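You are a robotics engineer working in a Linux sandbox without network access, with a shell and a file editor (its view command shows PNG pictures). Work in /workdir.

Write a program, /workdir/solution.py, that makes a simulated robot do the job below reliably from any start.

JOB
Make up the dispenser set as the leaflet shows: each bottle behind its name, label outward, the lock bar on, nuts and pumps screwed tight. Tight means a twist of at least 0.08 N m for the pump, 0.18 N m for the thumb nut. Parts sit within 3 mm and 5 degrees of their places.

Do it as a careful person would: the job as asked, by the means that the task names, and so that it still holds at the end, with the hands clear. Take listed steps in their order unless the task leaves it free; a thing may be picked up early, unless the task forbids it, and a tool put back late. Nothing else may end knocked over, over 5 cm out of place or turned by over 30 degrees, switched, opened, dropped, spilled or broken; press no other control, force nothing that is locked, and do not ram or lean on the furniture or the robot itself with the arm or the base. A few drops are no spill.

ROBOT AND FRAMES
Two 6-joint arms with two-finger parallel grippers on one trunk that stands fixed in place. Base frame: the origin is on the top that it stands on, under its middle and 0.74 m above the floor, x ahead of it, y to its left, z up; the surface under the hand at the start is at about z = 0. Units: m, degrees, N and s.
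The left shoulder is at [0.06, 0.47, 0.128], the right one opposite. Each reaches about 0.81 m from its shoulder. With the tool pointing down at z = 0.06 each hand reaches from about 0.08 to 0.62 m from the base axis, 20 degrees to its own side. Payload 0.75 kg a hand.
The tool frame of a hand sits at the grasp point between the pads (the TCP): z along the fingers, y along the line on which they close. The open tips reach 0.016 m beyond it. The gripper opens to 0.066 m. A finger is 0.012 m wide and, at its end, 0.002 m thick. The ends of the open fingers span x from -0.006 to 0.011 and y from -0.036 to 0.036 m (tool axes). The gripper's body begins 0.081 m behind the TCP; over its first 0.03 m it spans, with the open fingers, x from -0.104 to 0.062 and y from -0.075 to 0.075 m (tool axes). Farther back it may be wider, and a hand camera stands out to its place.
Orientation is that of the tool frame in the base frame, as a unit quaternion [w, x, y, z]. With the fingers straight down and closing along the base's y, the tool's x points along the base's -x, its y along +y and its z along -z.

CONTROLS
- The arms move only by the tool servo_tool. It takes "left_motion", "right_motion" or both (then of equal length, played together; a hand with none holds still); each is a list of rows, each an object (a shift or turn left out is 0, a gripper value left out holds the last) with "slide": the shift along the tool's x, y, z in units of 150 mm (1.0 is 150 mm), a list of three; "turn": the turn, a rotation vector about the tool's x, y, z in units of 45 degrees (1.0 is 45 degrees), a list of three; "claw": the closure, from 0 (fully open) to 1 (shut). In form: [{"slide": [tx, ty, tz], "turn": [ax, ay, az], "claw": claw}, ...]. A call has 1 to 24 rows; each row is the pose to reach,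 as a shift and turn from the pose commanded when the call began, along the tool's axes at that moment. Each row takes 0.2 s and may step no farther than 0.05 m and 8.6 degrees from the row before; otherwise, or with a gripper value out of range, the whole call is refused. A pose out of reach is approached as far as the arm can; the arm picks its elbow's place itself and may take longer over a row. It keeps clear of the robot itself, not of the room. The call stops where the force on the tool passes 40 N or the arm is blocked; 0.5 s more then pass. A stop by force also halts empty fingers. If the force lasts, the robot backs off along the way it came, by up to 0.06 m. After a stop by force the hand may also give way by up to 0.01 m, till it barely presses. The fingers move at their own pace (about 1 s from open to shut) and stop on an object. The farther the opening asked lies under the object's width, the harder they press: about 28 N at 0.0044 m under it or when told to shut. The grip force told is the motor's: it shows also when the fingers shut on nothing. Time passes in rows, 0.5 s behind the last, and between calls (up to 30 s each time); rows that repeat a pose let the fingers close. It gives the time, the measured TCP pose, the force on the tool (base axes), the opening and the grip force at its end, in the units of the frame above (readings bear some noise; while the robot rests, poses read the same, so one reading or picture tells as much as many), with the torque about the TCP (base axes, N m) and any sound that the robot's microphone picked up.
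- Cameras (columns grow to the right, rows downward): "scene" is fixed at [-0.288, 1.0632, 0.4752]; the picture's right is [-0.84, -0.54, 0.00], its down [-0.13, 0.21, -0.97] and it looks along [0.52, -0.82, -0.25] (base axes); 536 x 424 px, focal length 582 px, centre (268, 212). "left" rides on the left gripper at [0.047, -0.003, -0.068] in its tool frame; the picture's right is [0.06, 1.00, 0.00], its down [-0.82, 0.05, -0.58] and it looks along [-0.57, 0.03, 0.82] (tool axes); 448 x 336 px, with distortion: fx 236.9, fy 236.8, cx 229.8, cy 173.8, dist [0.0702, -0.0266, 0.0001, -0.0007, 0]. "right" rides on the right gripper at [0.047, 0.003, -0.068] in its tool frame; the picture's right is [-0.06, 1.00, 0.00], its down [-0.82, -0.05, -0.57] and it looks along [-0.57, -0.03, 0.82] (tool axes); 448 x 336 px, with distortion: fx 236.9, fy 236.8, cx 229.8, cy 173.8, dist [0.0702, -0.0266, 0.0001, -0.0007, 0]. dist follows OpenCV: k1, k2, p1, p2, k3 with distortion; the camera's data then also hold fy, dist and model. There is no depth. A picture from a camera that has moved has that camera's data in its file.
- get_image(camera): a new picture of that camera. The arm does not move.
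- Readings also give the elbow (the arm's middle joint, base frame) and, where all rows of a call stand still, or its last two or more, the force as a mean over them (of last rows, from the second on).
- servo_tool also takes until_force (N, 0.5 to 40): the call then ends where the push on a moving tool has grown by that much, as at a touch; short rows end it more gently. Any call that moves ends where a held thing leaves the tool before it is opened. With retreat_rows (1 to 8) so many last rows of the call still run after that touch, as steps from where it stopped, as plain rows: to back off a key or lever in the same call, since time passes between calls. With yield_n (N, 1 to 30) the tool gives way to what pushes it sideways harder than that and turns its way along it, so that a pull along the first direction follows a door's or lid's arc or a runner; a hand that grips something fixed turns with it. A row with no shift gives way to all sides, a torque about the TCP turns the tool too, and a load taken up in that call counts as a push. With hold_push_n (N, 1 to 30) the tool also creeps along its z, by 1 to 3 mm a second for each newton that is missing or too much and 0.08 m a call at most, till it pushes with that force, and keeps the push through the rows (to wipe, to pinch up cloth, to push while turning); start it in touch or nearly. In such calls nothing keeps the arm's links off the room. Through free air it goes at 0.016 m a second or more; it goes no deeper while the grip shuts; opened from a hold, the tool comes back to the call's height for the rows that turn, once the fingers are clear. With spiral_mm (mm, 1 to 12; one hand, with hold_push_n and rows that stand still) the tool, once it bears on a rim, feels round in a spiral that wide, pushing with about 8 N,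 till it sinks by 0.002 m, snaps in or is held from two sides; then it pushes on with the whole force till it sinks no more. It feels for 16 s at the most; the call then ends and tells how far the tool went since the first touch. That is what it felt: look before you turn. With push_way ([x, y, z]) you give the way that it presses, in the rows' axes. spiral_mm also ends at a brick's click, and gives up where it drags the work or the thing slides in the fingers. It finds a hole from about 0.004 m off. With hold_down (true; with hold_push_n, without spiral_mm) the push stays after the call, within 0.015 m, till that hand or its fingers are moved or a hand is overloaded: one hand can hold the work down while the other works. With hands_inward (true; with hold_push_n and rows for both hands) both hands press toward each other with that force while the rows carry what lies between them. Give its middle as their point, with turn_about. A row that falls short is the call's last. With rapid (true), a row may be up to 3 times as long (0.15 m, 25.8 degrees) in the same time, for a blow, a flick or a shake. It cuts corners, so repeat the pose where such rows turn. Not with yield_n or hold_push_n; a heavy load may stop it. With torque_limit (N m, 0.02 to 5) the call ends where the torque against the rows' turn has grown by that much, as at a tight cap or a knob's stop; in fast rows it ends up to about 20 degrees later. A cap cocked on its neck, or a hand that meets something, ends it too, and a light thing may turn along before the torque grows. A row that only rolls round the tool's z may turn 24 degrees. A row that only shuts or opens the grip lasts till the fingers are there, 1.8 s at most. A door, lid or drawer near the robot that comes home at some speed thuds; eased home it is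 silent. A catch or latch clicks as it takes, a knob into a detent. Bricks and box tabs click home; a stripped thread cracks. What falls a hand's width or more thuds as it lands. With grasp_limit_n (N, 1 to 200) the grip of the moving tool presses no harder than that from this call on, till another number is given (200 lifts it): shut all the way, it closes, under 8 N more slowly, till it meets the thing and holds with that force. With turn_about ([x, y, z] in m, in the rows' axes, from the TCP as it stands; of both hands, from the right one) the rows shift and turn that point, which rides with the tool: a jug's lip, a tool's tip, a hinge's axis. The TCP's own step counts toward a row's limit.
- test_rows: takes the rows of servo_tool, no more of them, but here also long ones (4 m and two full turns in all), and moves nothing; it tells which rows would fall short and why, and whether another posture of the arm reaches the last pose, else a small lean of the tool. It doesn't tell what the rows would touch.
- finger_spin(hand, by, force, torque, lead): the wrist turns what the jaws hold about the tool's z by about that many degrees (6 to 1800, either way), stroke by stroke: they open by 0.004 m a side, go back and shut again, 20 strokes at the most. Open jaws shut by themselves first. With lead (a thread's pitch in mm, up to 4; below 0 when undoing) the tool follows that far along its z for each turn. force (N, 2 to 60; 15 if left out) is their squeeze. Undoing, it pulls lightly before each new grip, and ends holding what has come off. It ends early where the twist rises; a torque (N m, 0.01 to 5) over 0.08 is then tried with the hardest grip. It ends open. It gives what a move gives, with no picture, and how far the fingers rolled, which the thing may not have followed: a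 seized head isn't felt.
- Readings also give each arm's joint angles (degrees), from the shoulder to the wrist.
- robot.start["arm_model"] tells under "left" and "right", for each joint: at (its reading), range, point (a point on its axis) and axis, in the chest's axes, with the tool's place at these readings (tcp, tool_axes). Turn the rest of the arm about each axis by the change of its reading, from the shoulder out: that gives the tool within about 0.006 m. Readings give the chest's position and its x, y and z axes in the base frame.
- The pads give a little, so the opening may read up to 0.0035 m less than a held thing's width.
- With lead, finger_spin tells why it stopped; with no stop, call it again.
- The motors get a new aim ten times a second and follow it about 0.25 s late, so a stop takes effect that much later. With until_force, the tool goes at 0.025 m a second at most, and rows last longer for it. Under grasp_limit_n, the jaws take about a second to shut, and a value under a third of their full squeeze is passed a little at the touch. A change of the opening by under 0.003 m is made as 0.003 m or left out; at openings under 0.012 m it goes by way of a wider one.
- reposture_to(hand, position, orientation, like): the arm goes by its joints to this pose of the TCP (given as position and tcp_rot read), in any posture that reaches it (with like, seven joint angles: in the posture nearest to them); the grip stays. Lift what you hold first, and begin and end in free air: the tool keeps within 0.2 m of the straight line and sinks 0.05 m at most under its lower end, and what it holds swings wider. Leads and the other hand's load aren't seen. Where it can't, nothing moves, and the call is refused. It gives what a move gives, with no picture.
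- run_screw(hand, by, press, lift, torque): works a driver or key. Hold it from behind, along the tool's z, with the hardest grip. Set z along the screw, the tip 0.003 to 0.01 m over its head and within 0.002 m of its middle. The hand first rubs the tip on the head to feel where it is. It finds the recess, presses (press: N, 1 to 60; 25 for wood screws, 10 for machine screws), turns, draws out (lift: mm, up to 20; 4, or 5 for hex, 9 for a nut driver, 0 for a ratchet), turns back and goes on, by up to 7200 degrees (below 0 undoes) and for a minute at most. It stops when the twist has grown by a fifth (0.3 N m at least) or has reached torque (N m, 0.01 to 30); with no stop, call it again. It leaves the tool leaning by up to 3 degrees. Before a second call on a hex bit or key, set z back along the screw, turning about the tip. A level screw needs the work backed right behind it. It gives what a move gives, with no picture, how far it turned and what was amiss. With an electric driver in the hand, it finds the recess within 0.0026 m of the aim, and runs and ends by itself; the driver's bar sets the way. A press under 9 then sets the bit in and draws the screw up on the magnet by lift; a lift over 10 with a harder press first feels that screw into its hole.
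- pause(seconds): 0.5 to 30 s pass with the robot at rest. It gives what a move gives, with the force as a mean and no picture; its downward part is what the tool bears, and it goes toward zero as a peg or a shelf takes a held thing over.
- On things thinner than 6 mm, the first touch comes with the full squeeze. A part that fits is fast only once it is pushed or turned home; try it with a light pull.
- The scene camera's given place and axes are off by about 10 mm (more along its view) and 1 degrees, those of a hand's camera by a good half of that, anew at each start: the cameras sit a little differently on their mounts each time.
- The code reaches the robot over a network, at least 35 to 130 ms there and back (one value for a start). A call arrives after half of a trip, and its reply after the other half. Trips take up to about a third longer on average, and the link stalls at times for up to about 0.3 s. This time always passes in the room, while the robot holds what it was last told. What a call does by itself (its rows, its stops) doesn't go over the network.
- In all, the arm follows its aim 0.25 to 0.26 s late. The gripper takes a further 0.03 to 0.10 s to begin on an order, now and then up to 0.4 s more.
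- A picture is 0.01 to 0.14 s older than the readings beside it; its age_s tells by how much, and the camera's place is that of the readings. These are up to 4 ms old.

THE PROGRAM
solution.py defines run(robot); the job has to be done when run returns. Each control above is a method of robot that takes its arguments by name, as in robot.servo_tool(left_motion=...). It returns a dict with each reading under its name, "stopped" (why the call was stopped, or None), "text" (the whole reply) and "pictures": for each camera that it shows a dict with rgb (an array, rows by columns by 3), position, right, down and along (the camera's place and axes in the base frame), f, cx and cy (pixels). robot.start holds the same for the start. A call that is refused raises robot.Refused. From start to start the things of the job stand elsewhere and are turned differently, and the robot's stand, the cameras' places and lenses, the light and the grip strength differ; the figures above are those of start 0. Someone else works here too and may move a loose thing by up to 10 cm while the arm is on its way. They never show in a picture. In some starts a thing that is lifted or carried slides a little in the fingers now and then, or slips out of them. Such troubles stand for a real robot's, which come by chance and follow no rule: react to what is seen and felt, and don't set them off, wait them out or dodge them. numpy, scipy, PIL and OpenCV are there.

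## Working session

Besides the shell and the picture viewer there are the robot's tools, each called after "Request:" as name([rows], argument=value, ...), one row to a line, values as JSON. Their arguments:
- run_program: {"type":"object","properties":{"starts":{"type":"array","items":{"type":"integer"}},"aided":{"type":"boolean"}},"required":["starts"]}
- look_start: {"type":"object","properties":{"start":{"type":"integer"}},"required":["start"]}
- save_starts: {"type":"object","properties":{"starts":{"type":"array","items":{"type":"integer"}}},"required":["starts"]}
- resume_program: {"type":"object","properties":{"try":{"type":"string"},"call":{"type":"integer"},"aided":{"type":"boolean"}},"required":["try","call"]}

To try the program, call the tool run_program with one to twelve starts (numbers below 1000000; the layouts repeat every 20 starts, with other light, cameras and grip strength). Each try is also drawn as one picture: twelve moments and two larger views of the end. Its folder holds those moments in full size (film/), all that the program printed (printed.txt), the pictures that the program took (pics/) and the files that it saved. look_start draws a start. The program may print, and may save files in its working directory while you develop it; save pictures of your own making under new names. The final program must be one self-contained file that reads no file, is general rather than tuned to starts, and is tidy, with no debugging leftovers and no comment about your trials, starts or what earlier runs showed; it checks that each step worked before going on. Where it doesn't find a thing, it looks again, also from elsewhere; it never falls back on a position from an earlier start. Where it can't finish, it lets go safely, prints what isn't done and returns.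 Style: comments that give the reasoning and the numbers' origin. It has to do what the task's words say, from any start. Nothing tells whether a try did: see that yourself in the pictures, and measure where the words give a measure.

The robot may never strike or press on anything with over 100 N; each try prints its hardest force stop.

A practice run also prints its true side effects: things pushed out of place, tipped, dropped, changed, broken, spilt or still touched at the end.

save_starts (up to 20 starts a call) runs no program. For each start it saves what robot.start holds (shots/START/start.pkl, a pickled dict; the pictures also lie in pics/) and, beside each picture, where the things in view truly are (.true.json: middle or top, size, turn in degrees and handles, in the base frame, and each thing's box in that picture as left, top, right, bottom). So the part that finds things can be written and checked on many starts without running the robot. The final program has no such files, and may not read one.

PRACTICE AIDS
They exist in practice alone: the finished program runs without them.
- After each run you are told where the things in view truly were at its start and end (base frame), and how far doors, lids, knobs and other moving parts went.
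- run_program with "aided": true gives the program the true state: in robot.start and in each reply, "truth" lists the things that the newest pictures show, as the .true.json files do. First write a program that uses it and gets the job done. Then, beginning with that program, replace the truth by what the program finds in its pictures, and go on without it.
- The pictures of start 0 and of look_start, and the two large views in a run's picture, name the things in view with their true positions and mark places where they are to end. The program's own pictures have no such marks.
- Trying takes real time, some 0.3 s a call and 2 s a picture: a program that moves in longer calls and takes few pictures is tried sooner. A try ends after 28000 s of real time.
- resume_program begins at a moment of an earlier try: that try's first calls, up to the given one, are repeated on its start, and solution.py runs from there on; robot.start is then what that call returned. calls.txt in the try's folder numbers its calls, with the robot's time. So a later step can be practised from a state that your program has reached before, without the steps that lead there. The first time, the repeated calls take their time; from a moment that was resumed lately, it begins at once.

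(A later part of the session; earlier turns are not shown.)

```bash
cd /workdir && cat dev/s20_view.py dev/s30_parts.py
```

```text
# ---------------------------------------------------------------- pictures

class Fit:
    """A shape's pose in the camera's frame, and how well the picture bears it out."""

    def __init__(self, at, info, match, count):
        self.at = at            # pose of the shape
        self.info = info        # inverse covariance from the edges, in the shape's axes
        self.match = match      # share of the edges in view that were found
        self.count = count      # edge points in view, one every 3 px


class View:
    """One picture, and the fitting of shapes to its edges."""

    def __init__(self, picture):
        self.rgb = np.ascontiguousarray(picture["rgb"]).astype(np.float32)
        self.height, self.width = self.rgb.shape[:2]
        self.f = np.array([picture["f"], picture.get("fy", picture["f"])])
        self.centre = np.array([picture["cx"], picture["cy"]])
        self.dist = np.array(picture.get("dist", np.zeros(5)), float)
        axes = np.array([picture["right"], picture["down"], picture["along"]]).T
        self.told = pose(picture["position"], Rotation.from_matrix(axes).as_rotvec())
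        self.free = np.ones((self.height, self.width), bool)
        self.free[:2] = self.free[-2:] = self.free[:, :2] = self.free[:, -2:] = False
        # Brightness and two colour differences. Shadows hardly change the latter,
        # so those count for more.
        mix = np.array([[1 / 3, 1 / 3, 1 / 3], [1.0, -1.0, 0], [0.5, 0.5, -1.0]], np.float32)
        self.tones = cv2.GaussianBlur(self.rgb @ mix.T, (0, 0), 0.6)
        self.maps = {}
        self.hue, self.saturation, self.brightness = self.colours()

    def colours(self):
        """Hue and saturation from the logarithms of red and blue over green, which shade
        leaves alone. The cast is taken out by the wooden top, which is at 0.11, -0.27."""
        soft = cv2.GaussianBlur(self.rgb, (0, 0), 1.2)
        red, blue = (np.log((soft[..., k] + 5) / (soft[..., 1] + 5)) for k in (0, 2))
        brightness = soft.mean(2)
        top = (np.abs(red - 0.11) < 0.15) & (np.abs(blue + 0.27) < 0.16) & (brightness > 60)
        if top.mean() > 0.08:
            red, blue = red - np.median(red[top]) + 0.11, blue - np.median(blue[top]) - 0.27
        return np.degrees(np.arctan2(-blue, red)), np.hypot(red, blue), brightness

    def coloured(self, colour):
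        """Which pixels have one of the COLOURS."""
        values = self.hue, self.saturation, self.brightness
        return np.all([(low <= v) & (v < high) for v, (low, high) in zip(values, COLOURS[colour])], axis=0)

    def share(self, colour, points):
        """Which share of those points that are in view has this colour, and how many are."""
        pixels, shown = self.in_view(points)
        i = np.rint(pixels[shown]).astype(int)
        return self.coloured(colour)[i[:, 1], i[:, 0]].sum() / max(len(i), 1), len(i)

    def redness(self, points):
        """The mean logarithm of red over green at those points that are in view."""
        pixels, shown = self.in_view(points)
        i = np.rint(pixels[shown]).astype(int)
        red = (self.saturation * np.cos(self.hue * DEG))[i[:, 1], i[:, 0]]
        return red.mean() if len(red) else np.nan

    def cover(self, points):
        """Leave out the part of the picture that the hull of these points takes up."""
        mask = np.zeros(self.free.shape, np.uint8)
        cv2.fillConvexPoly(mask, cv2.convexHull(self.project(points).astype(np.int32)), 1)
        self.free &= cv2.dilate(mask, np.ones((5, 5), np.uint8)) == 0

    def project(self, points):
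        points = np.asarray(points, float)
        u = points[..., :2] / np.maximum(points[..., 2:], 1e-4)
        r2 = np.minimum((u * u).sum(-1, keepdims=True), 2.0)
        return u * (1 + self.dist[0] * r2 + self.dist[1] * r2 * r2) * self.f + self.centre

    def ray(self, pixels):
        """Directions (z = 1) in the camera's frame through these pixels."""
        bent = (np.asarray(pixels, float) - self.centre) / self.f
        u = bent
        for _ in range(5):
            r2 = (u * u).sum(-1, keepdims=True)
            u = bent / (1 + self.dist[0] * r2 + self.dist[1] * r2 * r2)
        return np.concatenate([u, np.ones_like(u[..., :1])], -1)

    def in_view(self, points):
        """Pixels of these points, and which of them the picture shows."""
        pixels = self.project(points)
        i = np.clip(np.rint(pixels), 0, (self.width - 1, self.height - 1)).astype(int)
        return pixels, self.free[i[..., 1], i[..., 0]] & (np.asarray(points)[..., 2] > 0.02)

    def visible_edges(self, shape, at, spacing=3.0):
        """The shape's edge points in view, about spacing px apart: their rows, pixels,
        normals in the picture, and the sign of the brightness step along those."""
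        eye = inverse(at)[:3, 3]
        rows = shape.edges(eye)
        pixels, shown = self.in_view(carry(at, rows[:, :3]))
        rows, pixels = rows[shown], pixels[shown]
        step = self.project(carry(at, rows[:, :3] + rows[:, 3:6])) - pixels
        size = np.linalg.norm(step, axis=1) + 1e-9
        keep = np.diff(np.floor(np.cumsum(np.minimum(size, spacing)) / spacing), prepend=0) > 0
        keep[keep] = ~shape.hides(eye, rows[keep, :3])
        rows, pixels, step = rows[keep], pixels[keep], step[keep] / size[keep, None]
        normals = np.c_[-step[:, 1], step[:, 0]]
        darker = self.project(carry(at, rows[:, :3] + 1e-4 * rows[:, 6:])) - pixels
        return rows, pixels, normals, -np.sign(np.round((darker * normals).sum(1), 6))

    def steps(self, pixels, normals, signs, reach):
        """Edges met along each normal within reach px: their offsets and how clear
        they are (0 to 1), with 0 where there is no peak."""
        t = np.arange(-reach - 2, reach + 3, dtype=float)
        tangents = np.c_[normals[:, 1], -normals[:, 0]]
        profile = 0
        for side in (-1.5, 0, 1.5):     # the mean along the edge lessens the grain
            grid = (pixels + side * tangents)[:, None] + t[None, :, None] * normals[:, None]
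            grid = grid.astype(np.float32)
            profile = profile + cv2.remap(self.tones, grid, None, cv2.INTER_LINEAR,
                                          borderMode=cv2.BORDER_REPLICATE) / 3
        slope = profile[:, 2:] - profile[:, :-2]
        size = np.linalg.norm(slope, axis=2)
        before, here, after = size[:, :-2], size[:, 1:-1], size[:, 2:]
        peak = (here >= before) & (here > after)
        offset = t[2:-2] + 0.5 * (before - after) / np.minimum(before - 2 * here + after, -1e-6)
        # Contrast is taken against the brightness there, so edges in shadow count too.
        contrast = here / (profile[:, 2:-2, 0] + 25)
        clear = peak * contrast ** 2 / (contrast ** 2 + 0.06 ** 2)
        clear[slope[:, 1:-1, 0] * signs[:, None] < 0] *= 0.15
        return np.where(peak, offset, 0), clear

    def fit(self, shape, at, spread, reach=8, expected=None):
        """Fit the shape from the pose at. spread is the covariance of the expected pose
        (shift, turn in the shape's axes), reach how many px an edge may be off."""
        expected = at if expected is None else expected
        prior = np.linalg.inv(spread)
        info, match, count = np.zeros((6, 6)), 0.0, 0
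        widths = [w for w in (12, 8, 5.5, 4, 3, 2, 1.4) if w <= reach * 0.6] + [1.0, 0.8]
        for width in widths:
            rows, pixels, normals, signs = self.visible_edges(shape, at)
            count = len(rows)
            if count < 8:
                return Fit(at, np.zeros((6, 6)), 0.0, count)
            offset, clear = self.steps(pixels, normals, signs, int(2 * width + 1.5))
            points = rows[:, :3]
            seen = carry(at, points)
            # How each edge point moves along its normal as the shape shifts and turns.
            pull = normals * self.f / seen[:, 2:]
            pull = np.c_[pull, -(pull * seen[:, :2]).sum(1) / seen[:, 2]] @ at[:3, :3]
            J = np.c_[pull, np.cross(points, pull)]
            astray = six(inverse(expected) @ at)
            move = np.zeros(6)
            for _ in range(4):
                # Each point is drawn to the edges near it, by their clearness; the
                # constant stands for "none of these".
                near = clear * np.exp(-0.5 * ((offset - (J @ move)[:, None]) / width) ** 2)
                total = near.sum(1)
                aim = (near * offset).sum(1) / (total + 1e-9)
                # Neighbouring points share their errors: each counts as 1.5 widths off.
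                weight = total / (total + 0.25) / (1.5 * width) ** 2
                info = J.T @ (weight[:, None] * J)
                move = np.linalg.solve(info + prior, J.T @ (weight * aim) - prior @ astray)
            at = at @ unsix(move)
            match = float(near.max(1).mean())
        return Fit(at, info, match, count)

    def edge_maps(self, slack):
        """How clear an edge lies within slack px of each pixel: maps 0 to 15 for the
        directions in which it gets brighter, 16 to 23 for either sense."""
        if slack not in self.maps:
            soft = cv2.GaussianBlur(self.tones, (0, 0), 1.0)
            gx, gy = (cv2.Sobel(soft, cv2.CV_32F, *d) / (4 * (soft[..., :1] + 25))
                      for d in ((1, 0), (0, 1)))
            whole = (gx * gx + gy * gy).sum(2) + 1e-9
            clear = whole / (whole + 0.05 ** 2) * self.free
            disc = cv2.getStructuringElement(cv2.MORPH_ELLIPSE, (2 * slack + 1,) * 2)
            maps = np.zeros((24, self.height, self.width), np.float32)
            for k in range(8):
                slope = gx * np.float32(np.cos(k * np.pi / 8)) + gy * np.float32(np.sin(k * np.pi / 8))
                answer = clear * ((slope * slope).sum(2) / whole) ** 6
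                for i, part in ((k, slope[..., 0] > 0), (k + 8, slope[..., 0] <= 0)):
                    maps[i] = cv2.GaussianBlur(cv2.dilate(answer * part, disc), (0, 0), slack / 2)
                maps[16 + k] = np.maximum(maps[k], maps[k + 8])
            # Clutter answers in all directions alike, and so gains nothing.
            self.maps[slack] = (maps - 0.8 * maps[16:].mean(0) - 0.05) * self.free
        return self.maps[slack]

    def search(self, shape, trials, slack=4, best=6):
        """Try the shape at each pose of trials, moved by each of the shifts (camera axes)
        that go with it. Returns the best few poses that differ from each other."""
        maps, found = self.edge_maps(slack), []
        for at, shifts in trials:
            shifts, eye = np.asarray(shifts, np.float32), inverse(at)[:3, 3]
            rows = shape.edges(eye)
            rows = rows[::len(rows) // 200 + 1]
            rows = rows[~shape.hides(eye, rows[:, :3])]
            points = carry(at, rows[:, :3]).astype(np.float32) + shifts[:, None]
            pixels, shown = self.in_view(points)
            # An edge's normal in the picture is that of the plane through it and the eye.
            normal = np.cross(points, (rows[:, 3:6] @ at[:3, :3].T).astype(np.float32))
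            darker = (normal * (rows[:, 6:] @ at[:3, :3].T)).sum(2)
            k = np.rint(np.arctan2(normal[..., 1], normal[..., 0]) * 8 / np.pi).astype(int)
            k = np.where(rows[:, 6:].any(1), (k + 8 * (darker > 0)) % 16, 16 + k % 8)
            i = np.clip(np.rint(pixels), 0, (self.width - 1, self.height - 1)).astype(int)
            score = (maps[k, i[..., 1], i[..., 0]] * shown).sum(1) / max(len(rows), 1)
            found += [(score[j], shifts[j], at) for j in np.argsort(-score)[:2 * best]]
        chosen = []
        for _, shift, at in sorted(found, key=lambda item: -item[0])[:400]:
            at = pose(shift) @ at
            apart = (six(inverse(other) @ at) for other in chosen)
            if all(length(d[:3]) > 0.008 * slack * length(at[:3, 3]) or length(d[3:]) > 12 * DEG for d in apart):
                chosen.append(at)
                if len(chosen) == best:
                    break
        return chosen


# ---------------------------------------------------------------- the parts
# Sizes were measured in close pictures of the parts. Each part's frame has z up
# its axis and its front (names, label, nozzle) toward -y.

PITCH = 66 * MM             # from pocket to pocket
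POST = 122 * MM             # from the stand's middle to each post
DECK = 35 * MM              # top of the stand's base
POCKET_FLOOR = 12 * MM
BAR_SEAT = 108 * MM         # the posts' shoulders
STUD_TIP = 128 * MM
BOTTLE_SHOULDER = 95 * MM
BOTTLE_TOP = 123 * MM
BAR_THICKNESS = 8 * MM
BAR_GRIPS = mm(33, -33, 99, -99)    # between its holes
NECK_RIM = 14 * MM          # how high over its place a pump rests on top of the neck
TUBE = 80 * MM              # a pump's dip tube, under its collar
TRAY_FLOOR = 6 * MM
RACK_TOP = 94 * MM

# Colours as ranges of hue (degrees), saturation and brightness; see View.coloured.
COLOURS = {
    "green": ((105, 175), (0.22, 9), (8, 256)),
    "white": ((-30, 125), (0, 0.36), (45, 256)),
    "orange": ((43, 63), (0.75, 9), (12, 256)),
    "brass": ((60, 90), (0.6, 9), (15, 256)),
    "red wood": ((15, 50), (0.25, 1.15), (8, 256)),
    "pine": ((48, 80), (0.42, 1.1), (12, 256)),
    "black": ((-181, 181), (0, 0.27), (0, 85)),
    "blue": ((-165, -105), (0.2, 9), (12, 256)),
}


class Kind:
    """A sort of part. heart holds points inside it, which from every side lie within
    its outline; period is the turn about z after which its shape looks the same;
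    shapes under tail show only while it is out of its holder. hold gives (mm) its width
    between the pads, the opening to come with, and the height for a slanting grip."""

    def __init__(self, shapes, heart, period, hold=(0, 0, 0), weight=0.0, feet=((0, 0, 0),), tail=(), group=Group):
        self.shape, self.whole, self.weight = group(shapes), group([*shapes, *tail]), weight
        self.skin, self.heart, self.period = self.whole.skin, np.array(heart) * MM, period
        self.feet = np.array(feet, float)
        self.middle = self.heart.mean(0) * (0, 0, 1)
        self.size = length(np.ptp(self.skin, axis=0))
        self.width, self.opening, self.waist = mm(*hold)


def stand_kind():
    shapes = [Block(mm(-137, -40, 0), (137 * MM, 40 * MM, DECK), sunk=1.5 * MM)]
    for k in (-1, 0, 1):    # a pocket shows best at the foot of its chamfer
        corners = [(k * PITCH + i * 24.8 * MM, j * 24.8 * MM, DECK - 1.5 * MM)
                   for i, j in ((-1, -1), (1, -1), (1, 1), (-1, 1))]
        shapes.append(Mark(outline(corners, dark=1)))
    for x in (-POST, POST):
        shapes += [Rod(x, 0, 6 * MM, DECK, BAR_SEAT),
                   Rod(x, 0, 2.75 * MM, BAR_SEAT, STUD_TIP, rims=("top",))]
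    return Kind(shapes, [(x, 0, 30) for x in (-100, 0, 100)], np.pi)


STAND = stand_kind()
BOTTLE = Kind([Block(mm(-24, -24, 0), (24 * MM, 24 * MM, BOTTLE_SHOULDER), rounding=5 * MM),
               Rod(0, 0, 10.9 * MM, BOTTLE_SHOULDER + 2 * MM, BOTTLE_TOP, rims=("top",)),
               Mark(circle(0, 0, BOTTLE_TOP, 8.2 * MM, dark=1))],
              list(itertools.product((-17, 0, 17), (-17, 0, 17), (8, 35, 60, 88))), np.pi / 2,
              hold=(48, 66, 58), weight=2.3)
BAR = Kind([Plate(mm(-137, -22, 0), (137 * MM, 22 * MM, BAR_THICKNESS), 1.5 * MM,
                  [(k * PITCH, 12.7 * MM) for k in (-1, 0, 1)] + [(-POST, 3.5 * MM), (POST, 3.5 * MM)])],
           list(itertools.product((-110, -95, -38, -28, 28, 38, 95, 110), (-14, 0, 14), (6,))), np.pi,
           hold=(44, 56, 4), weight=0.6, feet=((-POST, 0, 0), (POST, 0, 0)))
NUT = Kind([Rod(0, 0, *mm(8, 0, 7), rims=("foot",)), Rod(0, 0, *mm(13.2, 7, 18.4), rims=("foot",)),
            Rod(0, 0, *mm(12.7, 18.4, 19), rims=("top",)), Mark(circle(0, 0, *mm(19, 3.25), dark=1))],
           list(itertools.product((-7, 0, 7), (-7, 7), (13, 17))), 0, hold=(26, 42, 13))
PUMP = Kind([Rod(0, 0, *mm(16, 0, 17.5), dark=1), Rod(0, 0, *mm(6, 17.5, 28), rims=(), dark=1),
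             Rod(0, 0, *mm(12.1, 28, 37.4), dark=1), Rod(0, 0, *mm(10.3, 37.4, 39.5), rims=("top",), dark=1),
             Block(mm(-3.3, -29, 31), mm(3.3, -9, 38.2), rounding=1 * MM)],
            list(itertools.product((-9, 0, 9), (-9, 0, 9), (4, 14)))
            + list(itertools.product((-6, 6), (-6, 6), (34,))) + [(0, -18, 35), (0, -25, 35)], 2 * np.pi,
            hold=(32, 46, 9), weight=0.2, group=Outline,
            tail=[Rod(0, 0, *mm(3, -78, 0), rims=()), Rod(0, 0, 2 * MM, -TUBE, -78 * MM, rims=("foot",))])
# The sides and the end of the nozzle, where it stands out over the collar.
NOZZLE = [Mark(stroke(mm(*a, 37), mm(*b, 37))) for a, b in
          (((-3.1, -17), (-3.1, -28)), ((3.1, -17), (3.1, -28)), ((-2.5, -28.8), (2.5, -28.8)))]
MAST = Rod(0, 0, 0.05, 0, 0.3)      # the robot's camera mast, as wide as its foot
RACK = Kind([Block(mm(-120, -18, 6), (120 * MM, 18 * MM, RACK_TOP))],
            list(itertools.product((-110, -55, -30, 30, 55, 110), (0,), (30, 60, 90))), np.pi)
```

```bash
cd /workdir && cat dev/s40_belief.py dev/s50_arm.py
```

```text
# ---------------------------------------------------------------- what is where
# The arms' readings are off by several degrees, so one Kalman filter holds a tree
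# of frames (joint zeros, hands, cameras, parts), each with six unknown errors.
# Every fit in a picture ties a part to a camera and corrects them all.

class Belief:
    def __init__(self):
        self.frames, self.cov = [], np.zeros((0, 0))

    def add(self, frame):
        """Make room for a frame's errors, and return their place in the state."""
        self.frames.append(frame)
        self.cov = np.pad(self.cov, (0, 6))
        return slice(len(self.cov) - 6, len(self.cov))

    def chain(self, frame):
        """A frame's pose in the room, and how it moves (in its axes) with the errors."""
        if frame is None:
            return np.eye(4), np.zeros((6, len(self.cov)))
        T, H = self.chain(frame.parent)
        at, own = frame.local()
        H = adjoint(inverse(at)) @ H
        H[:, frame.span] += own
        return T @ at, H

    def between(self, camera, frame):
        """The frame as the camera should see it: pose, covariance and Jacobian."""
        (A, Ha), (B, Hb) = self.chain(camera), self.chain(frame)
        at = inverse(A) @ B
        H = Hb - adjoint(inverse(at)) @ Ha
        return at, H @ self.cov @ H.T + spread_of(0.02, 0.01), H

    def learn(self, camera, frame, fit):
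        _, spread, H = self.between(camera, frame)
        prior = np.linalg.inv(spread)
        gain = self.cov @ H.T @ prior
        for _ in range(3):      # errors of several degrees are not quite linear
            change = gain @ six(inverse(self.between(camera, frame)[0]) @ fit.at)
            for other in self.frames:
                other.correct(change[other.span])
        # However many edges agree, the shapes are true to only 0.3 mm and 0.15 degrees.
        floor = np.linalg.inv(spread_of(0.3, 0.15))
        info = fit.info - fit.info @ np.linalg.solve(fit.info + floor, fit.info)
        self.cov -= gain @ (spread - np.linalg.inv(prior + info)) @ gain.T
        self.cov = (self.cov + self.cov.T) / 2


class Frame:
    """A pose within a parent frame (None: the room), known but for a small error."""

    def __init__(self, belief, parent=None, at=np.eye(4), spread=0):
        self.belief, self.span = belief, belief.add(self)
        self.put(parent, at, spread)

    def put(self, parent, at, spread):
        self.parent, self.at = parent, at
        self.belief.cov[self.span] = self.belief.cov[:, self.span] = 0
        self.loosen(spread)

    def attach(self, parent, spread):
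        """Let it ride with another parent from where it is now."""
        self.put(parent, self.seen_from(parent), spread)

    def loosen(self, spread):
        self.belief.cov[self.span, self.span] += spread

    def fade(self, kept, spread):
        """Keep only this share of what is known about a passing error."""
        self.at = unsix(kept * six(self.at))
        self.belief.cov[self.span] *= kept
        self.belief.cov[:, self.span] *= kept
        self.loosen((1 - kept ** 2) * spread)

    def local(self):
        return self.at, np.eye(6)

    def correct(self, change):
        self.at = self.at @ unsix(change)

    @property
    def pose(self):
        return self.belief.chain(self)[0]

    def seen_from(self, other):
        return inverse(self.belief.chain(other)[0]) @ self.pose


class Thing(Frame):
    def __init__(self, belief, name, kind, colour):
        super().__init__(belief)
        self.name, self.kind, self.colour = name, kind, colour
        self.known = False      # whether it has a pose of its own
        self.placed = False     # whether it is done with, and counts as part of the stand
        self.goal = None        # its place on the stand
        self.home = None        # where it was first taken from
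        self.touched = False    # whether a hand has been at it, so that it may lie in any way
        self.turned = None      # how far it has been screwed on, once it is on its thread

    @property
    def middle(self):
        return carry(self.pose, self.kind.middle)

    @property
    def shape(self):
        """What shows of it: all, unless it stands in a holder."""
        held = self.parent is not None and not isinstance(self.parent, Thing)
        return self.kind.whole if held or tilt_of(self.pose) > 20 * DEG else self.kind.shape

    def turn(self, angle):
        """Take another side for its front; the thing itself stays as it is."""
        half = upright(0, 0, 0, angle)
        self.at = self.at @ half
        back = adjoint(inverse(half))
        self.belief.cov[self.span] = back @ self.belief.cov[self.span]
        self.belief.cov[:, self.span] = self.belief.cov[:, self.span] @ back.T


# ---------------------------------------------------------------- arms

JOINTS = [0, 1, 3, 4, 5, 6]     # the third of the seven listed joints is fixed
GAPE = 66 * MM
DOWN = pose(turn=(0, np.pi, 0))
PADS = mm(2.5, 0, 0)            # the line midway between the fingertips, in the tool's frame
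PINCH = mm(2.5, 0, 12)          # the point on it at which they bear
# The corners of the fingertips, and those of the gripper's body, rail and camera.
TIPS = mm(*itertools.product((-2.5, 7.5), (-1, 1), (16,)))
CORNERS = mm(*itertools.product((-110, 35), (-28, 28), (-88,)), *itertools.product((-16, 16), (-77, 77), (-79,)),
             (68, 0, -83), (63, 0, -72))
WRIST = (0, 0, -0.2)            # where the last three axes meet, in the tool's frame
# Upper arm and forearm span 0.604 m when straight; the arm still tracks well at 0.599.
STRETCH = 0.598
# A wall stands 0.08 m beyond the right shoulder, and elbow and wrist are 0.07 m wide.
ELBOW_LIMIT = -0.497
# A joint rests this far behind its aim, whichever way it came. The figures are 0.7 of
# the measured play, since too much allowance would make a correction overshoot.
PLAY = np.array([0.1, 0.38, 0.38, 0.1, 0.1, 0.35]) * DEG
# How far each joint gives under a load, per N m.
GIVE = np.array([0, 1.0, 0.5, 1.5, 1.5, 0]) * DEG
# What joint zeros alone leave unexplained of the hand's true pose.
WANDER = spread_of((1.5, 1.5, 2.0), 0.3)


def hand_pose(position, heading, lean=0.0):
    """Fingers down, the camera looking toward heading, the tips leant that way."""
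    return upright(*position, heading) @ pose(turn=(0, -lean, 0)) @ DOWN


def lean_of(T):
    """How far the fingers are from pointing straight down."""
    return np.pi - tilt_of(T)


def shifted(T, shift):
    return pose(shift) @ T


def raised(T, height):
    """The pose moved straight up to this height, if it is lower."""
    return shifted(T, UP * max(0, height - T[2, 3]))


def fingers(opening):
    """The outline of both fingers in the tool's frame, as the hand's camera sees it."""
    rows = []
    for s in (-1, 1):
        def at(x, y, z):
            return mm(x, 0, z) + (0, s * (opening / 2 + y * MM), 0)
        rows += [stroke(at(7.35, 0, 16), at(-2.35, 0, 16), (0, s, 0)),
                 stroke(at(7.35, 2, 16), at(13.7, 16.1, -16), (-1, 0, 0)),
                 stroke(at(-2.35, 0, 16), at(-15.2, 3.5, -20), (0, s, 0))]
    return Group([Mark(np.vstack(rows), (0, 0, -1))])


def finger_hulls(opening):
    """Points whose hull takes in a finger, with 1 mm to spare, for each finger."""
    hull = mm((6.2, -0.8, 17), (6.2, 4, 17), (-4.6, -0.8, 17), (-4.6, 4, 17), (14.5, -0.8, -24),
              (14.5, 22, -24), (-19, 3, -24), (-19, 22, -24), (17, -0.8, -38), (17, 50, -30),
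              (-35, 3, -60), (-35, 50, -60)) + (0, opening / 2, 0)
    return hull, hull * (1, -1, 1)


def hand_clearance(points, opening):
    """About how near these points (tool frame) come to the hand, whose outline was
    measured in pictures from the other hand's camera."""
    x, y, z = points[:, 0], np.abs(points[:, 1]), points[:, 2]
    back = np.clip(16 * MM - z, 0, 66 * MM)     # the fingers thicken behind their tips
    out = y - opening / 2
    finger = np.max([z - 16 * MM, 0.95 * (x - 7.5 * MM - 0.33 * back), 0.95 * (-2.5 * MM - 0.37 * back - x),
                     0.09 * back - out, 0.9 * (out - 2 * MM - 0.44 * back)], axis=0)
    rail = np.max([z + 79 * MM, np.abs(x) - 16 * MM, y - 77 * MM], axis=0)
    body = np.max([z + 88 * MM, x - 35 * MM, -110 * MM - x, y - 28 * MM], axis=0)
    camera = np.linalg.norm(points - mm(52, 0, -83), axis=1) - 16 * MM
    return np.min([finger, rail, body, camera], initial=1.0)


class Joints(Frame):
    """The tool's frame as the joints place it; its errors are the joints' zeros."""

    def __init__(self, belief, model, chest):
        # Deviations as found by fitting the zeros to pictures of the stand.
        super().__init__(belief, spread=np.diag((np.array([2, 0.7, 0.7, 4, 2, 2.5]) * DEG) ** 2))
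        self.zeros = np.zeros(6)
        self.model_angles = np.array(model["at"])[JOINTS] * DEG
        self.limits = np.array(model["range"])[JOINTS] * DEG
        self.limits[4, 0] = 12 * DEG    # with a straight wrist, small moves would spin the forearm
        self.points = np.array(model["point"])[JOINTS] + chest
        self.axes = [unit(model["axis"][j]) for j in JOINTS]
        turn = Rotation.from_matrix(np.array(model["tool_axes"]).T).as_rotvec()
        self.model_tool = pose(np.array(model["tcp"]) + chest, turn)
        self.shoulder = self.points[1]
        self.angles = self.model_angles

    @property
    def sense(self):
        """Whether the last joint counts with (1) or against (-1) a turn about the tool's z."""
        return np.sign(self.axes[5] @ self.model_tool[:3, 2])

    def forward(self, angles):
        """The tool's pose, its motion (in its axes) with each joint, and the joints' places."""
        T, axes, points = np.eye(4), np.empty((6, 3)), np.empty((6, 3))
        for j, angle in enumerate(angles - self.model_angles):
            axes[j], points[j] = T[:3, :3] @ self.axes[j], carry(T, self.points[j])
            step = pose(turn=self.axes[j] * angle)
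            step[:3, 3] = self.points[j] - step[:3, :3] @ self.points[j]
            T = T @ step
        T = T @ self.model_tool
        back = T[:3, :3].T
        return T, np.vstack([back @ np.cross(axes, T[:3, 3] - points).T, back @ axes.T]), points

    def guess(self, T):
        """Angles to solve from: elbow up, the waist facing the wrist, the roll about right."""
        def bearings(T):
            return np.array([heading_of(carry(T, WRIST) - self.shoulder), heading_of(T[:3, 0])])

        swing, turn = bearings(T) - bearings(self.model_tool)
        waist = self.model_angles[0] + self.axes[0][2] * swing
        roll = self.model_angles[5] + self.axes[5][2] * (turn - swing)
        return np.array([waist, 0.3, 1.2, 0, 1.6, roll])

    def backward(self, T, angles):
        """The angles nearest to these that bring the tool to T, or None."""
        for _ in range(25):
            now, J, _ = self.forward(angles)
            error = six(inverse(now) @ T)
            if np.abs(error).max() < 1e-5:
                return angles
            step = np.linalg.solve(J.T @ J + 1e-6 * np.eye(6), J.T @ error)
            angles = angles + step / max(1, np.abs(step).max() / 0.5)
        return None

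    def local(self):
        return self.forward(self.angles + self.zeros)[:2]

    def correct(self, change):
        self.zeros = self.zeros + change


class Arm:
    """One arm, moved to true poses: joint zeros, sag and play are allowed for."""

    def __init__(self, robot, side, belief):
        self.robot, self.side, start = robot, side, robot.start
        self.sign = 1 if side == "left" else -1
        self.joints = Joints(belief, start["arm_model"][side], np.array(start["chest position"]))
        self.hand = Frame(belief, self.joints, spread=WANDER)
        self.take(start)
        self.read_then = self.read()
        self.told_mount = inverse(self.read_then) @ View(start["pictures"][side]).told
        self.camera = Frame(belief, self.hand, self.told_mount, spread_of(4.5, 0.4))
        self.fingers = Frame(belief, self.hand, spread=spread_of(0.5, 0.1))
        self.aim = self.joints.angles       # the angles last commanded
        self.adrift = False                 # whether those are only guessed
        self.sag = np.zeros(6)              # how far from its aim each joint rests, load aside
        self.held = None
        self.grasp = 0.0                    # the opening with which that was taken
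        self.refuges = []                   # where to put it down if a step fails

    def take(self, reply):
        """Keep this arm's readings from a reply."""
        w, x, y, z = reply[self.side + "_tcp_rot"]
        T = pose(reply[self.side + "_position"], Rotation.from_quat([x, y, z, w]).as_rotvec())
        self.joints.angles = np.array(reply[self.side + "_joint angles"])[JOINTS] * DEG
        self.refine(T)
        self.opening = reply[self.side + "_opening"]
        self.squeeze = reply[self.side + "_finger_force"]

    def refine(self, T):
        """A read pose is finer than the joint readings, which come in 0.1 degrees."""
        angles = self.joints.backward(T, self.joints.angles)
        if angles is not None:
            self.joints.angles = angles

    def read(self):
        return self.joints.forward(self.joints.angles)[0]

    @property
    def pose(self):
        return self.hand.pose

    @property
    def parked(self):
        """Whether the hand is far enough to its own side to leave the stand to the other."""
        return self.sign * self.pose[1, 3] > 0.28

    def overreach(self, T):
        """How far the wrist would be beyond the arm's stretch."""
        return length(carry(T, WRIST) - self.joints.shoulder) - STRETCH

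    def solve(self, T):
        """The readings at which the hand truly is at T, or None if it cannot get there."""
        if self.overreach(T) > 0:
            return None
        T = T @ inverse(self.hand.at)
        angles = self.joints.backward(T, self.joints.guess(T))
        if angles is None:
            return None
        angles = wrap(angles - self.joints.zeros)
        low, high = self.joints.limits.T
        if (angles < low + 3 * DEG).any() or (angles > high - 3 * DEG).any():
            return None
        return angles if self.joints.forward(angles)[2][2:5, 1].min() > ELBOW_LIMIT else None

    def eased(self, T, pivot=(0, 0, 0)):
        """T, leant about a point (tool axes) just enough to bring it within reach."""
        pivot = carry(T, pivot)
        axis = unit(np.cross(pivot - self.joints.shoulder, UP))
        for lean in np.arange(0, 31, 0.5) * DEG:
            leant = pose(pivot, axis * lean) @ pose(-pivot) @ T
            if self.overreach(leant) <= 0:
                return leant
        return T

    def hanging(self, angles):
        """How far the aim has to lie beyond these angles for the joints to rest at them."""
        T, J, _ = self.joints.forward(angles)
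        return self.sag + GIVE * (self.held.kind.weight if self.held else 0) * (T[2, :3] @ J[:3])

    def call(self, control, **options):
        """Run a control and keep its readings. Rows count from the commanded pose, and
        after a stop or a row that fell short that is no longer known."""
        try:
            reply = getattr(self.robot, control)(**options)
        except self.robot.Refused as refusal:
            self.aim, self.adrift = self.joints.angles + self.hanging(self.joints.angles), True
            raise Trouble(f"the robot refused a move: {refusal}")
        self.take(reply)
        reply["halted"] = reply["stopped"] or next((key for key in reply if "out of reach" in key), None)
        if reply["halted"] or control == "finger_spin" or "hold_push_n" in options:
            self.aim, self.adrift = self.joints.angles + self.hanging(self.joints.angles), True
        return reply

    def relax(self):
        """Take the strain off the arm by aiming, in absolute terms, at where it is."""
        before, aim = self.aim, self.joints.angles + self.hanging(self.joints.angles)
        T = self.joints.forward(aim)[0]
        x, y, z, w = Rotation.from_matrix(T[:3, :3]).as_quat().tolist()
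        try:
            if not self.call("reposture_to", hand=self.side, position=T[:3, 3].tolist(), orientation=[w, x, y, z],
                             like=np.insert(aim / DEG, 2, 0).tolist())["halted"]:
                self.aim, self.adrift = aim, False
        except Trouble:
            a = self.joints.forward(before)[0]
            self.aim = before
            self.play_rows([a @ unsix(s * six(inverse(a) @ T)) for s in (0.25, 0.5, 0.75, 1)], aim)

    def play_rows(self, poses, aim, opening=None, **options):
        """Command these read poses, the last of which has the angles aim."""
        start = self.joints.forward(self.aim)[0]
        for first in range(0, len(poses), 24):
            rows, turn = [], np.zeros(3)
            for T in poses[first:first + 24]:
                step = six(inverse(start) @ T)
                # Past half a turn the rotation vector has to go on, not flip.
                if step[3:] @ turn < 0 and length(turn) > 2:
                    step[3:] *= 1 - 2 * np.pi / length(step[3:])
                turn = step[3:]
                rows.append({"slide": (step[:3] / 0.15).tolist(), "turn": (turn / (45 * DEG)).tolist()})
                if opening is not None:
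                    rows[-1]["claw"] = float(np.clip(1 - opening / GAPE, 0, 1))
            self.aim, start = aim, T
            reply = self.call("servo_tool", **{self.side + "_motion": rows}, **options)
            if reply["halted"]:
                break
        return reply

    def go(self, *targets, opening=None, pace=None):
        """Move in straight lines through these true poses."""
        pace = pace or (0.022 if self.held else 0.035)      # m a row, of 0.05 allowed
        if self.adrift:
            self.relax()
        # What has been learnt of the sag holds only nearby.
        self.sag *= np.exp(-length(targets[-1][:3, 3] - self.pose[:3, 3]) / 0.5)
        poses, aim, before = [], self.aim, self.joints.angles
        for T in targets:
            angles = self.solve(T)
            if angles is None:
                note("unreachable", T=T)  #DEV
                raise Trouble(f"the {self.side} hand cannot reach {T[:3, 3].round(3)}")
            new_aim = angles + self.hanging(angles) + PLAY * np.clip((angles - before) / (0.1 * DEG), -1, 1)
            # Turning as the joints would takes the wrist the way round that it can go.
            blend = [self.joints.forward(aim + s * (new_aim - aim))[0] for s in np.linspace(0, 1, 7)]
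            turn = 6 * max(length(six(inverse(a) @ b)[3:]) for a, b in zip(blend, blend[1:]))
            way = blend[-1][:3, 3] - blend[0][:3, 3]
            count = int(max(length(way) / pace, turn / (8 * DEG))) + 1
            for s in np.arange(1, count + 1) / count:
                poses.append(self.joints.forward(aim + s * (new_aim - aim))[0])
                poses[-1][:3, 3] = blend[0][:3, 3] + s * way
            aim, before = new_aim, angles
        was = self.joints.angles  #DEV
        reply = self.play_rows(poses + poses[-1:], aim, opening)    # a still row to come to rest
        note("go", side=self.side, T=targets[-1], at=self.pose, stopped=reply["halted"], arm=self, before=was)  #DEV
        if reply["halted"]:
            raise Trouble(f"the {self.side} arm was stopped: {reply['halted'][:80]}")

    def settle(self, T, within=1.5 * MM, points=((0, 0, 0),), tries=6, height=2.5 * MM):
        """Correct in free air till these points (tool axes) are within so much of where T
        puts them, sideways and in height. The joints stick and slip by 0.2 degrees,
        so this takes a few goes; it tells whether it got there."""
        for attempt in range(tries + 1):
            off = carry(self.pose, points) - carry(T, points)
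            if np.linalg.norm(off[:, :2], axis=1).max() < within and abs(off[:, 2].mean()) < height:
                return True
            if attempt == tries:
                return False
            self.go(T)
            if self.pose[2, 3] > T[2, 3] + 0.01:    # in free air the hand never rests so high
                raise Trouble(f"something is in the way of the {self.side} hand")
            self.sag += 0.6 * np.clip(self.solve(T) - self.joints.angles, -DEG, DEG)

    def stir(self, radii, sink, twist=0.0):
        """Circle three times about the commanded pose, the radius going from one value to
        the other, while sinking by so much; twist is a rocking about the upright."""
        start, s = self.joints.forward(self.aim)[0], np.arange(1, 23) / 22
        radius = np.interp(s, (0, 0.1, 0.95, 1), (0, *radii, 0))
        ways = np.c_[radius * np.cos(6 * np.pi * s), radius * np.sin(6 * np.pi * s), -sink * s]
        poses = [shifted(start @ pose(turn=(0, 0, twist * np.sin(10 * np.pi * t))), way) for t, way in zip(s, ways)]
        reply = self.play_rows(poses + poses[-1:], self.joints.backward(poses[-1], self.aim))
        if reply["halted"]:
            raise Trouble(f"the {self.side} arm was stopped: {reply['halted'][:80]}")

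    @property
    def rolled(self):
        """The last joint's angle, counted the way that a screw is done up."""
        return self.joints.sense * self.joints.angles[5]

    def roll(self, angle, pace=23 * DEG, press=0.0, **options):
        """Turn the last joint by so much, at pace a row as far as 22 rows allow, the hand
        first aiming deeper by press."""
        if self.adrift:
            self.relax()
        count = min(int(abs(angle) / pace) + 1, 22)
        rows = [{"slide": [0, 0, press / 0.15], "turn": [0, 0, float(angle * min(k / count, 1) / (45 * DEG))]}
                for k in range(0 if press else 1, count + 2)]
        self.aim = self.joints.backward(self.joints.forward(self.aim)[0] @ pose((0, 0, press)), self.aim)
        self.aim[5] += self.joints.sense * angle
        return self.call("servo_tool", **{self.side + "_motion": rows}, **options)

    def roll_range(self):
        """Between which angles the hand can roll where it is; the mast may be in the way."""
        ends = []
        for end in (-160 * DEG, 160 * DEG):
            turns = np.linspace(0, end - self.rolled, 25)
            rows = [{"turn": [0, 0, float(turn / (45 * DEG))]} for turn in turns[1:]]
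            short = re.search(r"rows? (\d+)", self.robot.test_rows(**{self.side + "_motion": rows})["text"])
            ends.append(self.rolled + turns[max(int(short[1]) - 3, 0) if short else -1])
        return ends

    def set_fingers(self, opening):
        """Open or shut the fingers, and wait for them."""
        self.play_rows([self.joints.forward(self.aim)[0]], self.aim, opening)

    def view(self, picture=None):
        """A picture from the hand's camera, the fingers masked."""
        view = View(picture or self.robot.get_image(camera=self.side)["pictures"][self.side])
        self.refine(view.told @ inverse(self.told_mount))
        # The wander is alike in poses within about 0.2 m and 140 degrees of each other.
        moved = six(inverse(self.read_then) @ self.read())
        apart = length(moved[:3]) ** 2 / 0.2 ** 2 + length(moved[3:]) ** 2 / 2.5 ** 2
        self.hand.fade(np.exp(-apart / 2 - 0.005), WANDER)
        self.read_then = self.read()
        view.arm, view.pose = self, self.camera.pose
        view.whole = view.free.copy()
        for hull in finger_hulls(self.opening):
            view.cover(carry(inverse(self.camera.at), hull))
        note("view", view=view)  #DEV
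        return view
```

```bash
cd /workdir && cat dev/s60_scene.py dev/s70_moves.py
```

```text
# ---------------------------------------------------------------- looking

# The fingers leave the upper half of a hand's picture free. This ray (tool axes)
# goes through the middle of that half.
EYE = mm(47, 0, -68)
SIGHT = np.array([-np.sin(17 * DEG), 0, np.cos(17 * DEG)])
DRAWS = np.random.default_rng(0).standard_normal((1500, 6))
DRAWS[0] = 0


class Rest:
    """A way in which a part can lie: on a level of this height, or (None) on whatever it
    has fallen on; tipped and rolled by so many degrees; height (mm) and tilt so sure."""

    def __init__(self, kind, level=None, tilt=0, roll=0, sure=None):
        at = pose(turn=(tilt * DEG, 0, 0)) @ upright(0, 0, 0, roll * DEG)
        self.shape = kind.whole if tilt else kind.shape
        self.level, self.period = level, 2 * np.pi if tilt % 180 else kind.period
        # Its pose with its middle over the origin, and its lowest point on that.
        self.at = shifted(at, -np.r_[carry(at, kind.middle)[:2], carry(at, self.shape.skin)[:, 2].min()])
        height, slant = sure or ((2.5, 0.5) if level is not None else (5, 7))
        back = adjoint(inverse(at))
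        self.spread = back @ spread_of((20, 20, height), (slant, slant, 20)) @ back.T


# How each part lies at the start, and the ways in which parts were seen to fall.
USUAL = {BOTTLE: [Rest(BOTTLE, TRAY_FLOOR - 2 * MM)], BAR: [Rest(BAR, 20 * MM)], NUT: [Rest(NUT, TRAY_FLOOR - MM)],
         PUMP: [Rest(PUMP, RACK_TOP)], RACK: [Rest(RACK, TRAY_FLOOR, sure=(1, 0.5))]}
FALLEN = {BOTTLE: [Rest(BOTTLE, tilt=t) for t in (0, 90, 70, 110)],
          BAR: USUAL[BAR] + [Rest(BAR, tilt=t) for t in (0, 18)],
          NUT: [Rest(NUT, tilt=t) for t in (0, 45, 90, 135, 180)],
          PUMP: [Rest(PUMP)] + [Rest(PUMP, tilt=t, roll=r) for t in (70, 90, 108, 130) for r in (-80, 80)]}


class Scene:
    """The arms and the parts, and the means to find the parts in pictures."""

    def __init__(self, robot):
        self.belief = belief = Belief()
        self.left, self.right = self.arms = [Arm(robot, side, belief) for side in ("left", "right")]
        self.stand = Thing(belief, "stand", STAND, None)
        self.bottles = [Thing(belief, name + " bottle", BOTTLE, colour) for name, colour in
                        (("shampoo", "green"), ("conditioner", "white"), ("body wash", "orange"))]
        self.bar = Thing(belief, "lock bar", BAR, "red wood")
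        self.nuts = [Thing(belief, "thumb nut", NUT, "brass") for _ in range(2)]
        self.pumps = [Thing(belief, "pump", PUMP, "black") for _ in range(3)]
        self.rack = Thing(belief, "pump rack", RACK, "pine")
        self.things = [self.stand, *self.bottles, self.bar, *self.nuts, *self.pumps, self.rack]
        note("scene", scene=self)  #DEV

    def find_camera(self, view):
        """Find how the camera sits on the hand from the outline of the fingers."""
        arm, masked = view.arm, view.free
        view.free, view.maps = view.whole, {}
        expected, spread, _ = self.belief.between(arm.camera, arm.fingers)
        shape, steps = fingers(arm.opening), np.arange(-16, 17, 2) * MM
        starts = view.search(shape, [(expected, list(itertools.product(steps, repeat=3)))], best=4)
        fit = max((view.fit(shape, at, spread, 10, expected) for at in starts), key=lambda f: f.match)
        view.free, view.maps = masked, {}
        note("fit", view=view, name="fingers", shape=shape, fit=fit, ok=fit.match > 0.6)  #DEV
        if fit.match > 0.6:
            self.belief.learn(arm.camera, arm.fingers, fit)
        return fit.match > 0.6

    def join(self, thing):
        """Make a part that sits in its place one shape with the stand. The stand
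        alone is soon hidden, and all edges together give a surer fit."""
        thing.put(self.stand, thing.goal, spread_of(0.7, 1))
        thing.known, thing.placed = False, True
        parts = [Group([part.kind.shape], part.goal) for part in self.things if part.placed]
        self.stand.kind = Kind([STAND.shape, *parts], STAND.heart / MM, 2 * np.pi)

    def screens(self, thing):
        """The other parts, as what may hide this one (in its frame)."""
        back = inverse(thing.pose)
        return [Group([other.kind.shape], back @ other.pose, shows=False)
                for other in self.things if other.known and other is not thing]

    def judge(self, view, thing, starts, reach, colour=None, prior=None):
        """Fit the thing from each of these poses. Returns the best fit, rated from 0 to 1 by its
        edges and how far it lies from what was expected. In a search, where its colour is
        given, that counts too, and so does the share of it that is in sight."""
        expected, spread = prior or self.belief.between(view.arm.camera, thing)[:2]
        screens = Group(self.screens(thing) + [Mark(np.empty((0, 9)))])
        shape = Group([thing.shape, screens])
        fits = [view.fit(shape, at, spread, reach, expected) for at in starts]
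        for fit in fits:
            off = six(inverse(expected) @ fit.at)
            fit.surprise = off @ np.linalg.solve(spread, off)
            fit.rating = fit.match * fit.count / (fit.count + 4) / (1 + (fit.surprise / 50) ** 2)
            if colour:
                eye, heart, skin = inverse(fit.at)[:3, 3], thing.kind.heart, thing.shape.skin[::7]
                fit.share, count = view.share(colour, carry(fit.at, heart[~screens.hides(eye, heart)]))
                fit.shown = (view.in_view(carry(fit.at, skin))[1] & ~screens.hides(eye, skin)).mean()
                # A label covers up to half of a bottle.
                fit.rating *= (min(1, fit.share / 0.55) if count > 2 else 0.8) * min(1, 0.5 + fit.shown)
            fit.shape = shape  #DEV
        return max(fits, key=lambda fit: fit.rating)

    def refit(self, view, thing):
        """The best fit of the thing among the poses that it is likely to have."""
        expected, spread, _ = self.belief.between(view.arm.camera, thing)
        skin = thing.kind.shape.skin
        skin = skin[view.in_view(carry(expected, skin))[1]]
        starts = [expected]
        if len(skin) >= 10:
            # The factor is taken from the last row up, so that a turn brings its shift along.
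            root = np.linalg.cholesky(spread[::-1, ::-1])[::-1, ::-1]
            skin = skin[::len(skin) // 8]
            blur = np.array([view.project(carry(expected @ unsix(root @ d), skin)) for d in DRAWS[:20]]).std(0).max()
            if blur > 2.5:      # px; the fit alone might then settle on the wrong edges
                shifts = 1.4 * DRAWS[:int(min(25 * blur ** 2, 1500)), :3] @ (expected[:3, :3] @ root[:3, :3]).T
                turned = [expected @ unsix(1.2 * root[:, 3:] @ d[3:]) for d in DRAWS[:3 if thing.kind is NUT else 16]]
                starts += view.search(thing.shape, [(at, shifts) for at in turned], best=4)
        fit = self.judge(view, thing, starts, 10)
        # The inner edge of a bevel makes an outline too, as of the same thing farther off.
        sight = unit(carry(fit.at, thing.kind.middle))
        way = sight @ fit.at[:3, :3]
        if thing.kind.size < 0.15 and way @ spread[:3, :3] @ way > (1.5 * MM) ** 2:
            nearer = self.judge(view, thing, [shifted(fit.at, -s * length(fit.at[:3, 3]) * sight) for s in (0.03, 0.07)], 3)
            return max(fit, nearer, key=lambda fit: fit.rating)
        return fit

    def track(self, view, thing, least=0.5, fit=None):
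        """Look for the thing where it should be, and learn from what is seen."""
        fit = fit or self.refit(view, thing)
        note("fit", view=view, name=thing.name, shape=fit.shape, fit=fit, ok=fit.rating > least, thing=thing)  #DEV
        if fit.rating > least:
            self.belief.learn(view.arm.camera, thing, fit)
        return fit.rating > least

    def supports(self, rest, near, radius, step):
        """Places within radius of near at which a part can lie in this way."""
        steps = np.arange(-radius, radius, step)
        level = TRAY_FLOOR / 2 if rest.level is None else rest.level
        places = np.array([(near[0] + x, near[1] + y, level) for x in steps for y in steps])
        if rest.level is None:      # it may also have come to lie on another part
            skin = np.vstack([carry(t.pose, t.kind.shape.skin) for t in self.things if t.known])
            skin = skin[np.argsort(-skin[:, 2])]
            tops = skin[np.unique(np.floor(skin[:, :2] / (6 * MM)), axis=0, return_index=True)[1]]
            places = np.vstack([places, tops[np.abs(tops[:, :2] - near[:2]).max(1) < radius]])
        return places

    def candidates(self, view, thing, rest, near, radius):
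        """Poses in the room, within radius of near, at which the picture may show the thing."""
        kind, back = thing.kind, inverse(view.pose)
        middle = carry(rest.at, kind.middle)
        # Steps of 4 px in place, and as much at the thing's ends in turn.
        step = np.clip(4 * length(carry(back, np.r_[near[:2], middle[2]])) / view.f[0], 2 * MM, 6 * MM)
        places = self.supports(rest, near, radius, step)
        pixels, keep = view.in_view(carry(back, places + middle))
        if thing.colour:
            mask = cv2.blur((view.coloured(thing.colour) & view.free).astype(np.float32), (17, 17)) > 0.2
            i = np.rint(pixels[keep]).astype(int)
            keep[keep] = mask[i[:, 1], i[:, 0]]
        else:       # a large part may have its middle behind a finger
            keep[:] = True
        places = places[keep]
        reach = np.linalg.norm(carry(rest.at, rest.shape.skin)[:, :2], axis=1).max()
        yaws = np.linspace(0, rest.period, int(rest.period * reach / (2 * step)) + 1, endpoint=False)
        # The outline changes with the view, so it is worked out anew for each cell.
        cells = np.floor((places - np.r_[near[:2], 0]) / max(0.06, 2 * reach) + 0.5)
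        trials = []
        for cell in np.unique(cells, axis=0):
            here = places[(cells == cell).all(1)]
            trials += [(back @ upright(*here.mean(0), yaw) @ rest.at, (here - here.mean(0)) @ back[:3, :3].T)
                       for yaw in yaws]
        return [view.pose @ at for at in view.search(rest.shape, trials, best=14 if rest.level is not None else 6)]

    def find(self, view, thing, rests, near, radius, least=0.55):
        """Look for the thing anywhere within radius of near, resting in one of these ways."""
        best, before, known = (least, None, None, None), thing.pose, thing.known
        thing.known = False
        for rest in rests:
            for at in self.candidates(view, thing, rest, near, radius):
                thing.put(None, at, rest.spread)
                fit = self.judge(view, thing, [inverse(view.pose) @ at], 12, thing.colour)
                if fit.rating > best[0] and self.vacant(thing, view.pose @ fit.at):
                    best = fit.rating, fit, at, rest
        _, fit, at, rest = best
        if fit:
            thing.put(None, at, rest.spread)
            self.belief.learn(view.arm.camera, thing, fit)
        else:       # it may only be hidden
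            thing.put(None, before, spread_of(5, (1, 1, 3)))
        thing.known = known or bool(fit)
        note("fit", view=view, name="find " + thing.name, shape=fit and fit.shape, fit=fit, ok=bool(fit), thing=thing)  #DEV
        return bool(fit)

    def follow(self, thing, at, spread, views):
        """Fit a guess of the thing's pose in one picture after another. Returns how much they
        speak for it, their fits, and the pose and its covariance after all of them."""
        fits = []
        for view in views:
            thing.put(None, at, spread)
            expected = inverse(view.pose) @ at
            fits.append(self.judge(view, thing, [expected], 12, thing.colour, (expected, spread)))
            at = view.pose @ fits[-1].at
            # The cameras' poses agree with each other to about 2 mm.
            spread = np.linalg.inv(np.linalg.inv(spread) + fits[-1].info) + spread_of(2, 3)
        # Wrong guesses are rated about 0.4, and what is out of sight tells nothing.
        return sum((fit.rating - 0.4) * fit.shown for fit in fits), fits, at, spread

    def examine(self, thing, views, near, radius):
        """Search the first of these pictures for the thing, lying in any way, and take the
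        guess that all of them fit best. Tells how many of them bear that out."""
        loose = spread_of(5, 6)
        guesses = [(thing.pose, loose)] + ([] if thing.goal is None else [(self.stand.pose @ thing.goal, loose)])
        thing.known = False
        guesses += [(at, rest.spread) for rest in FALLEN[thing.kind]
                    for at in self.candidates(views[0], thing, rest, near, radius)]
        firsts = [self.follow(thing, *guess, views[:1]) for guess in guesses]
        firsts = sorted((first for first in firsts if self.vacant(thing, first[2])), key=lambda first: -first[0])
        _, fits, at, spread = max((self.follow(thing, at, loose, views[::-1]) for _, _, at, _ in firsts[:12]),
                                  key=lambda result: result[0], default=(0, [], guesses[0][0], loose))
        thing.put(None, at, spread)
        note("examine", views=views, fits=fits[::-1], thing=thing)  #DEV
        return sum(fit.rating > 0.48 for fit in fits)

    def vacant(self, thing, at):
        """Whether no other part of its kind is known to be at this pose."""
        return all(length(carry(at, thing.kind.middle) - other.middle) > 0.024 for other in self.things
                   if (other.known or other.placed) and other.kind is thing.kind)

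    def clearance(self, T, opening, but=None):
        """How near a hand at T comes to the mast and to the known parts, but for one."""
        return hand_clearance(carry(inverse(T), self.obstacles(but)), opening)

    def obstacles(self, but=None):
        return np.vstack([MAST.skin] + [carry(t.pose, t.kind.skin) for t in self.things if t.known and t is not but])


def vantage(point, heading, distance, lean=0.0):
    """The hand's pose from which its camera sees this point from so far off."""
    T = hand_pose((0, 0, 0), heading, lean)
    return shifted(T, point - carry(T, EYE + distance * SIGHT))


# ---------------------------------------------------------------- getting about

HEADINGS = np.arange(0, 360, 15) * DEG


class Worker(Scene):
    """Moves that keep clear of the parts, and looks from where they can be seen."""

    def other(self, arm):
        return self.right if arm is self.left else self.left

    def ceiling(self, arm, *poses):
        """The height at which the hand with what it holds, turned as it is or as in these
        poses, passes 0.02 m over everything."""
        tops = [carry(t.pose, t.kind.skin)[:, 2].max() for t in self.things if t.known and t is not arm.held]
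        # Parts not seen yet are no higher than a pump in its rack, lost ones than a pump on a neck.
        tops.append(0.175 if any(t.touched and not (t.known or t.placed) for t in self.things) else RACK_TOP + 0.04)
        load = [carry(arm.held.at, arm.held.kind.skin)] if arm.held else []
        points = np.vstack([TIPS, CORNERS, *load])
        return max(tops) + max(-(points @ T[2, :3]).min() for T in (arm.pose, *poses)) + 0.02

    def travel(self, arm, T, opening=None):
        """Go up, across and down to T; the other arm first gets out of the way."""
        if not self.other(arm).parked:
            self.park(self.other(arm))
        self.cross(arm, T, opening)

    def cross(self, arm, T, opening=None):
        height = self.ceiling(arm, T)
        tip = arm.held.at[:3, 3] if arm.held else (0, 0, 0)
        ends = [arm.eased(raised(end, height), tip) for end in (arm.pose, T) if end[2, 3] < height - 0.004]
        arm.go(*ends, T, opening=opening)

    def park(self, arm):
        self.cross(arm, hand_pose((0.33, arm.sign * 0.32, max(0.24, self.ceiling(arm))), 0))

    def vantages(self, arm, point, heading, distance, lean=0.0):
        """Poses in reach and in the clear from which to see a point, the best first."""
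        height = self.ceiling(arm)
        for extra in (0, 12 * DEG, 24 * DEG):
            for turn in (0, 20, -20, 45, -45, 70, -70):
                T = vantage(point, heading + turn * DEG, distance, lean + extra)
                if T[2, 3] < height and (arm.held or self.clearance(T, GAPE) < 0.03):
                    T = raised(T, height)
                if arm.solve(T) is not None:
                    yield T

    def look_at(self, arm, point, heading, distance, lean=0.0):
        """A picture of a point from about this heading, or None if it is out of sight."""
        for T in self.vantages(arm, point, heading, distance, lean):
            self.travel(arm, T)
            return arm.view()
        return None

    def outward(self, arm, point):
        """The heading from the arm's shoulder to a point."""
        return heading_of(point - arm.joints.shoulder)
```

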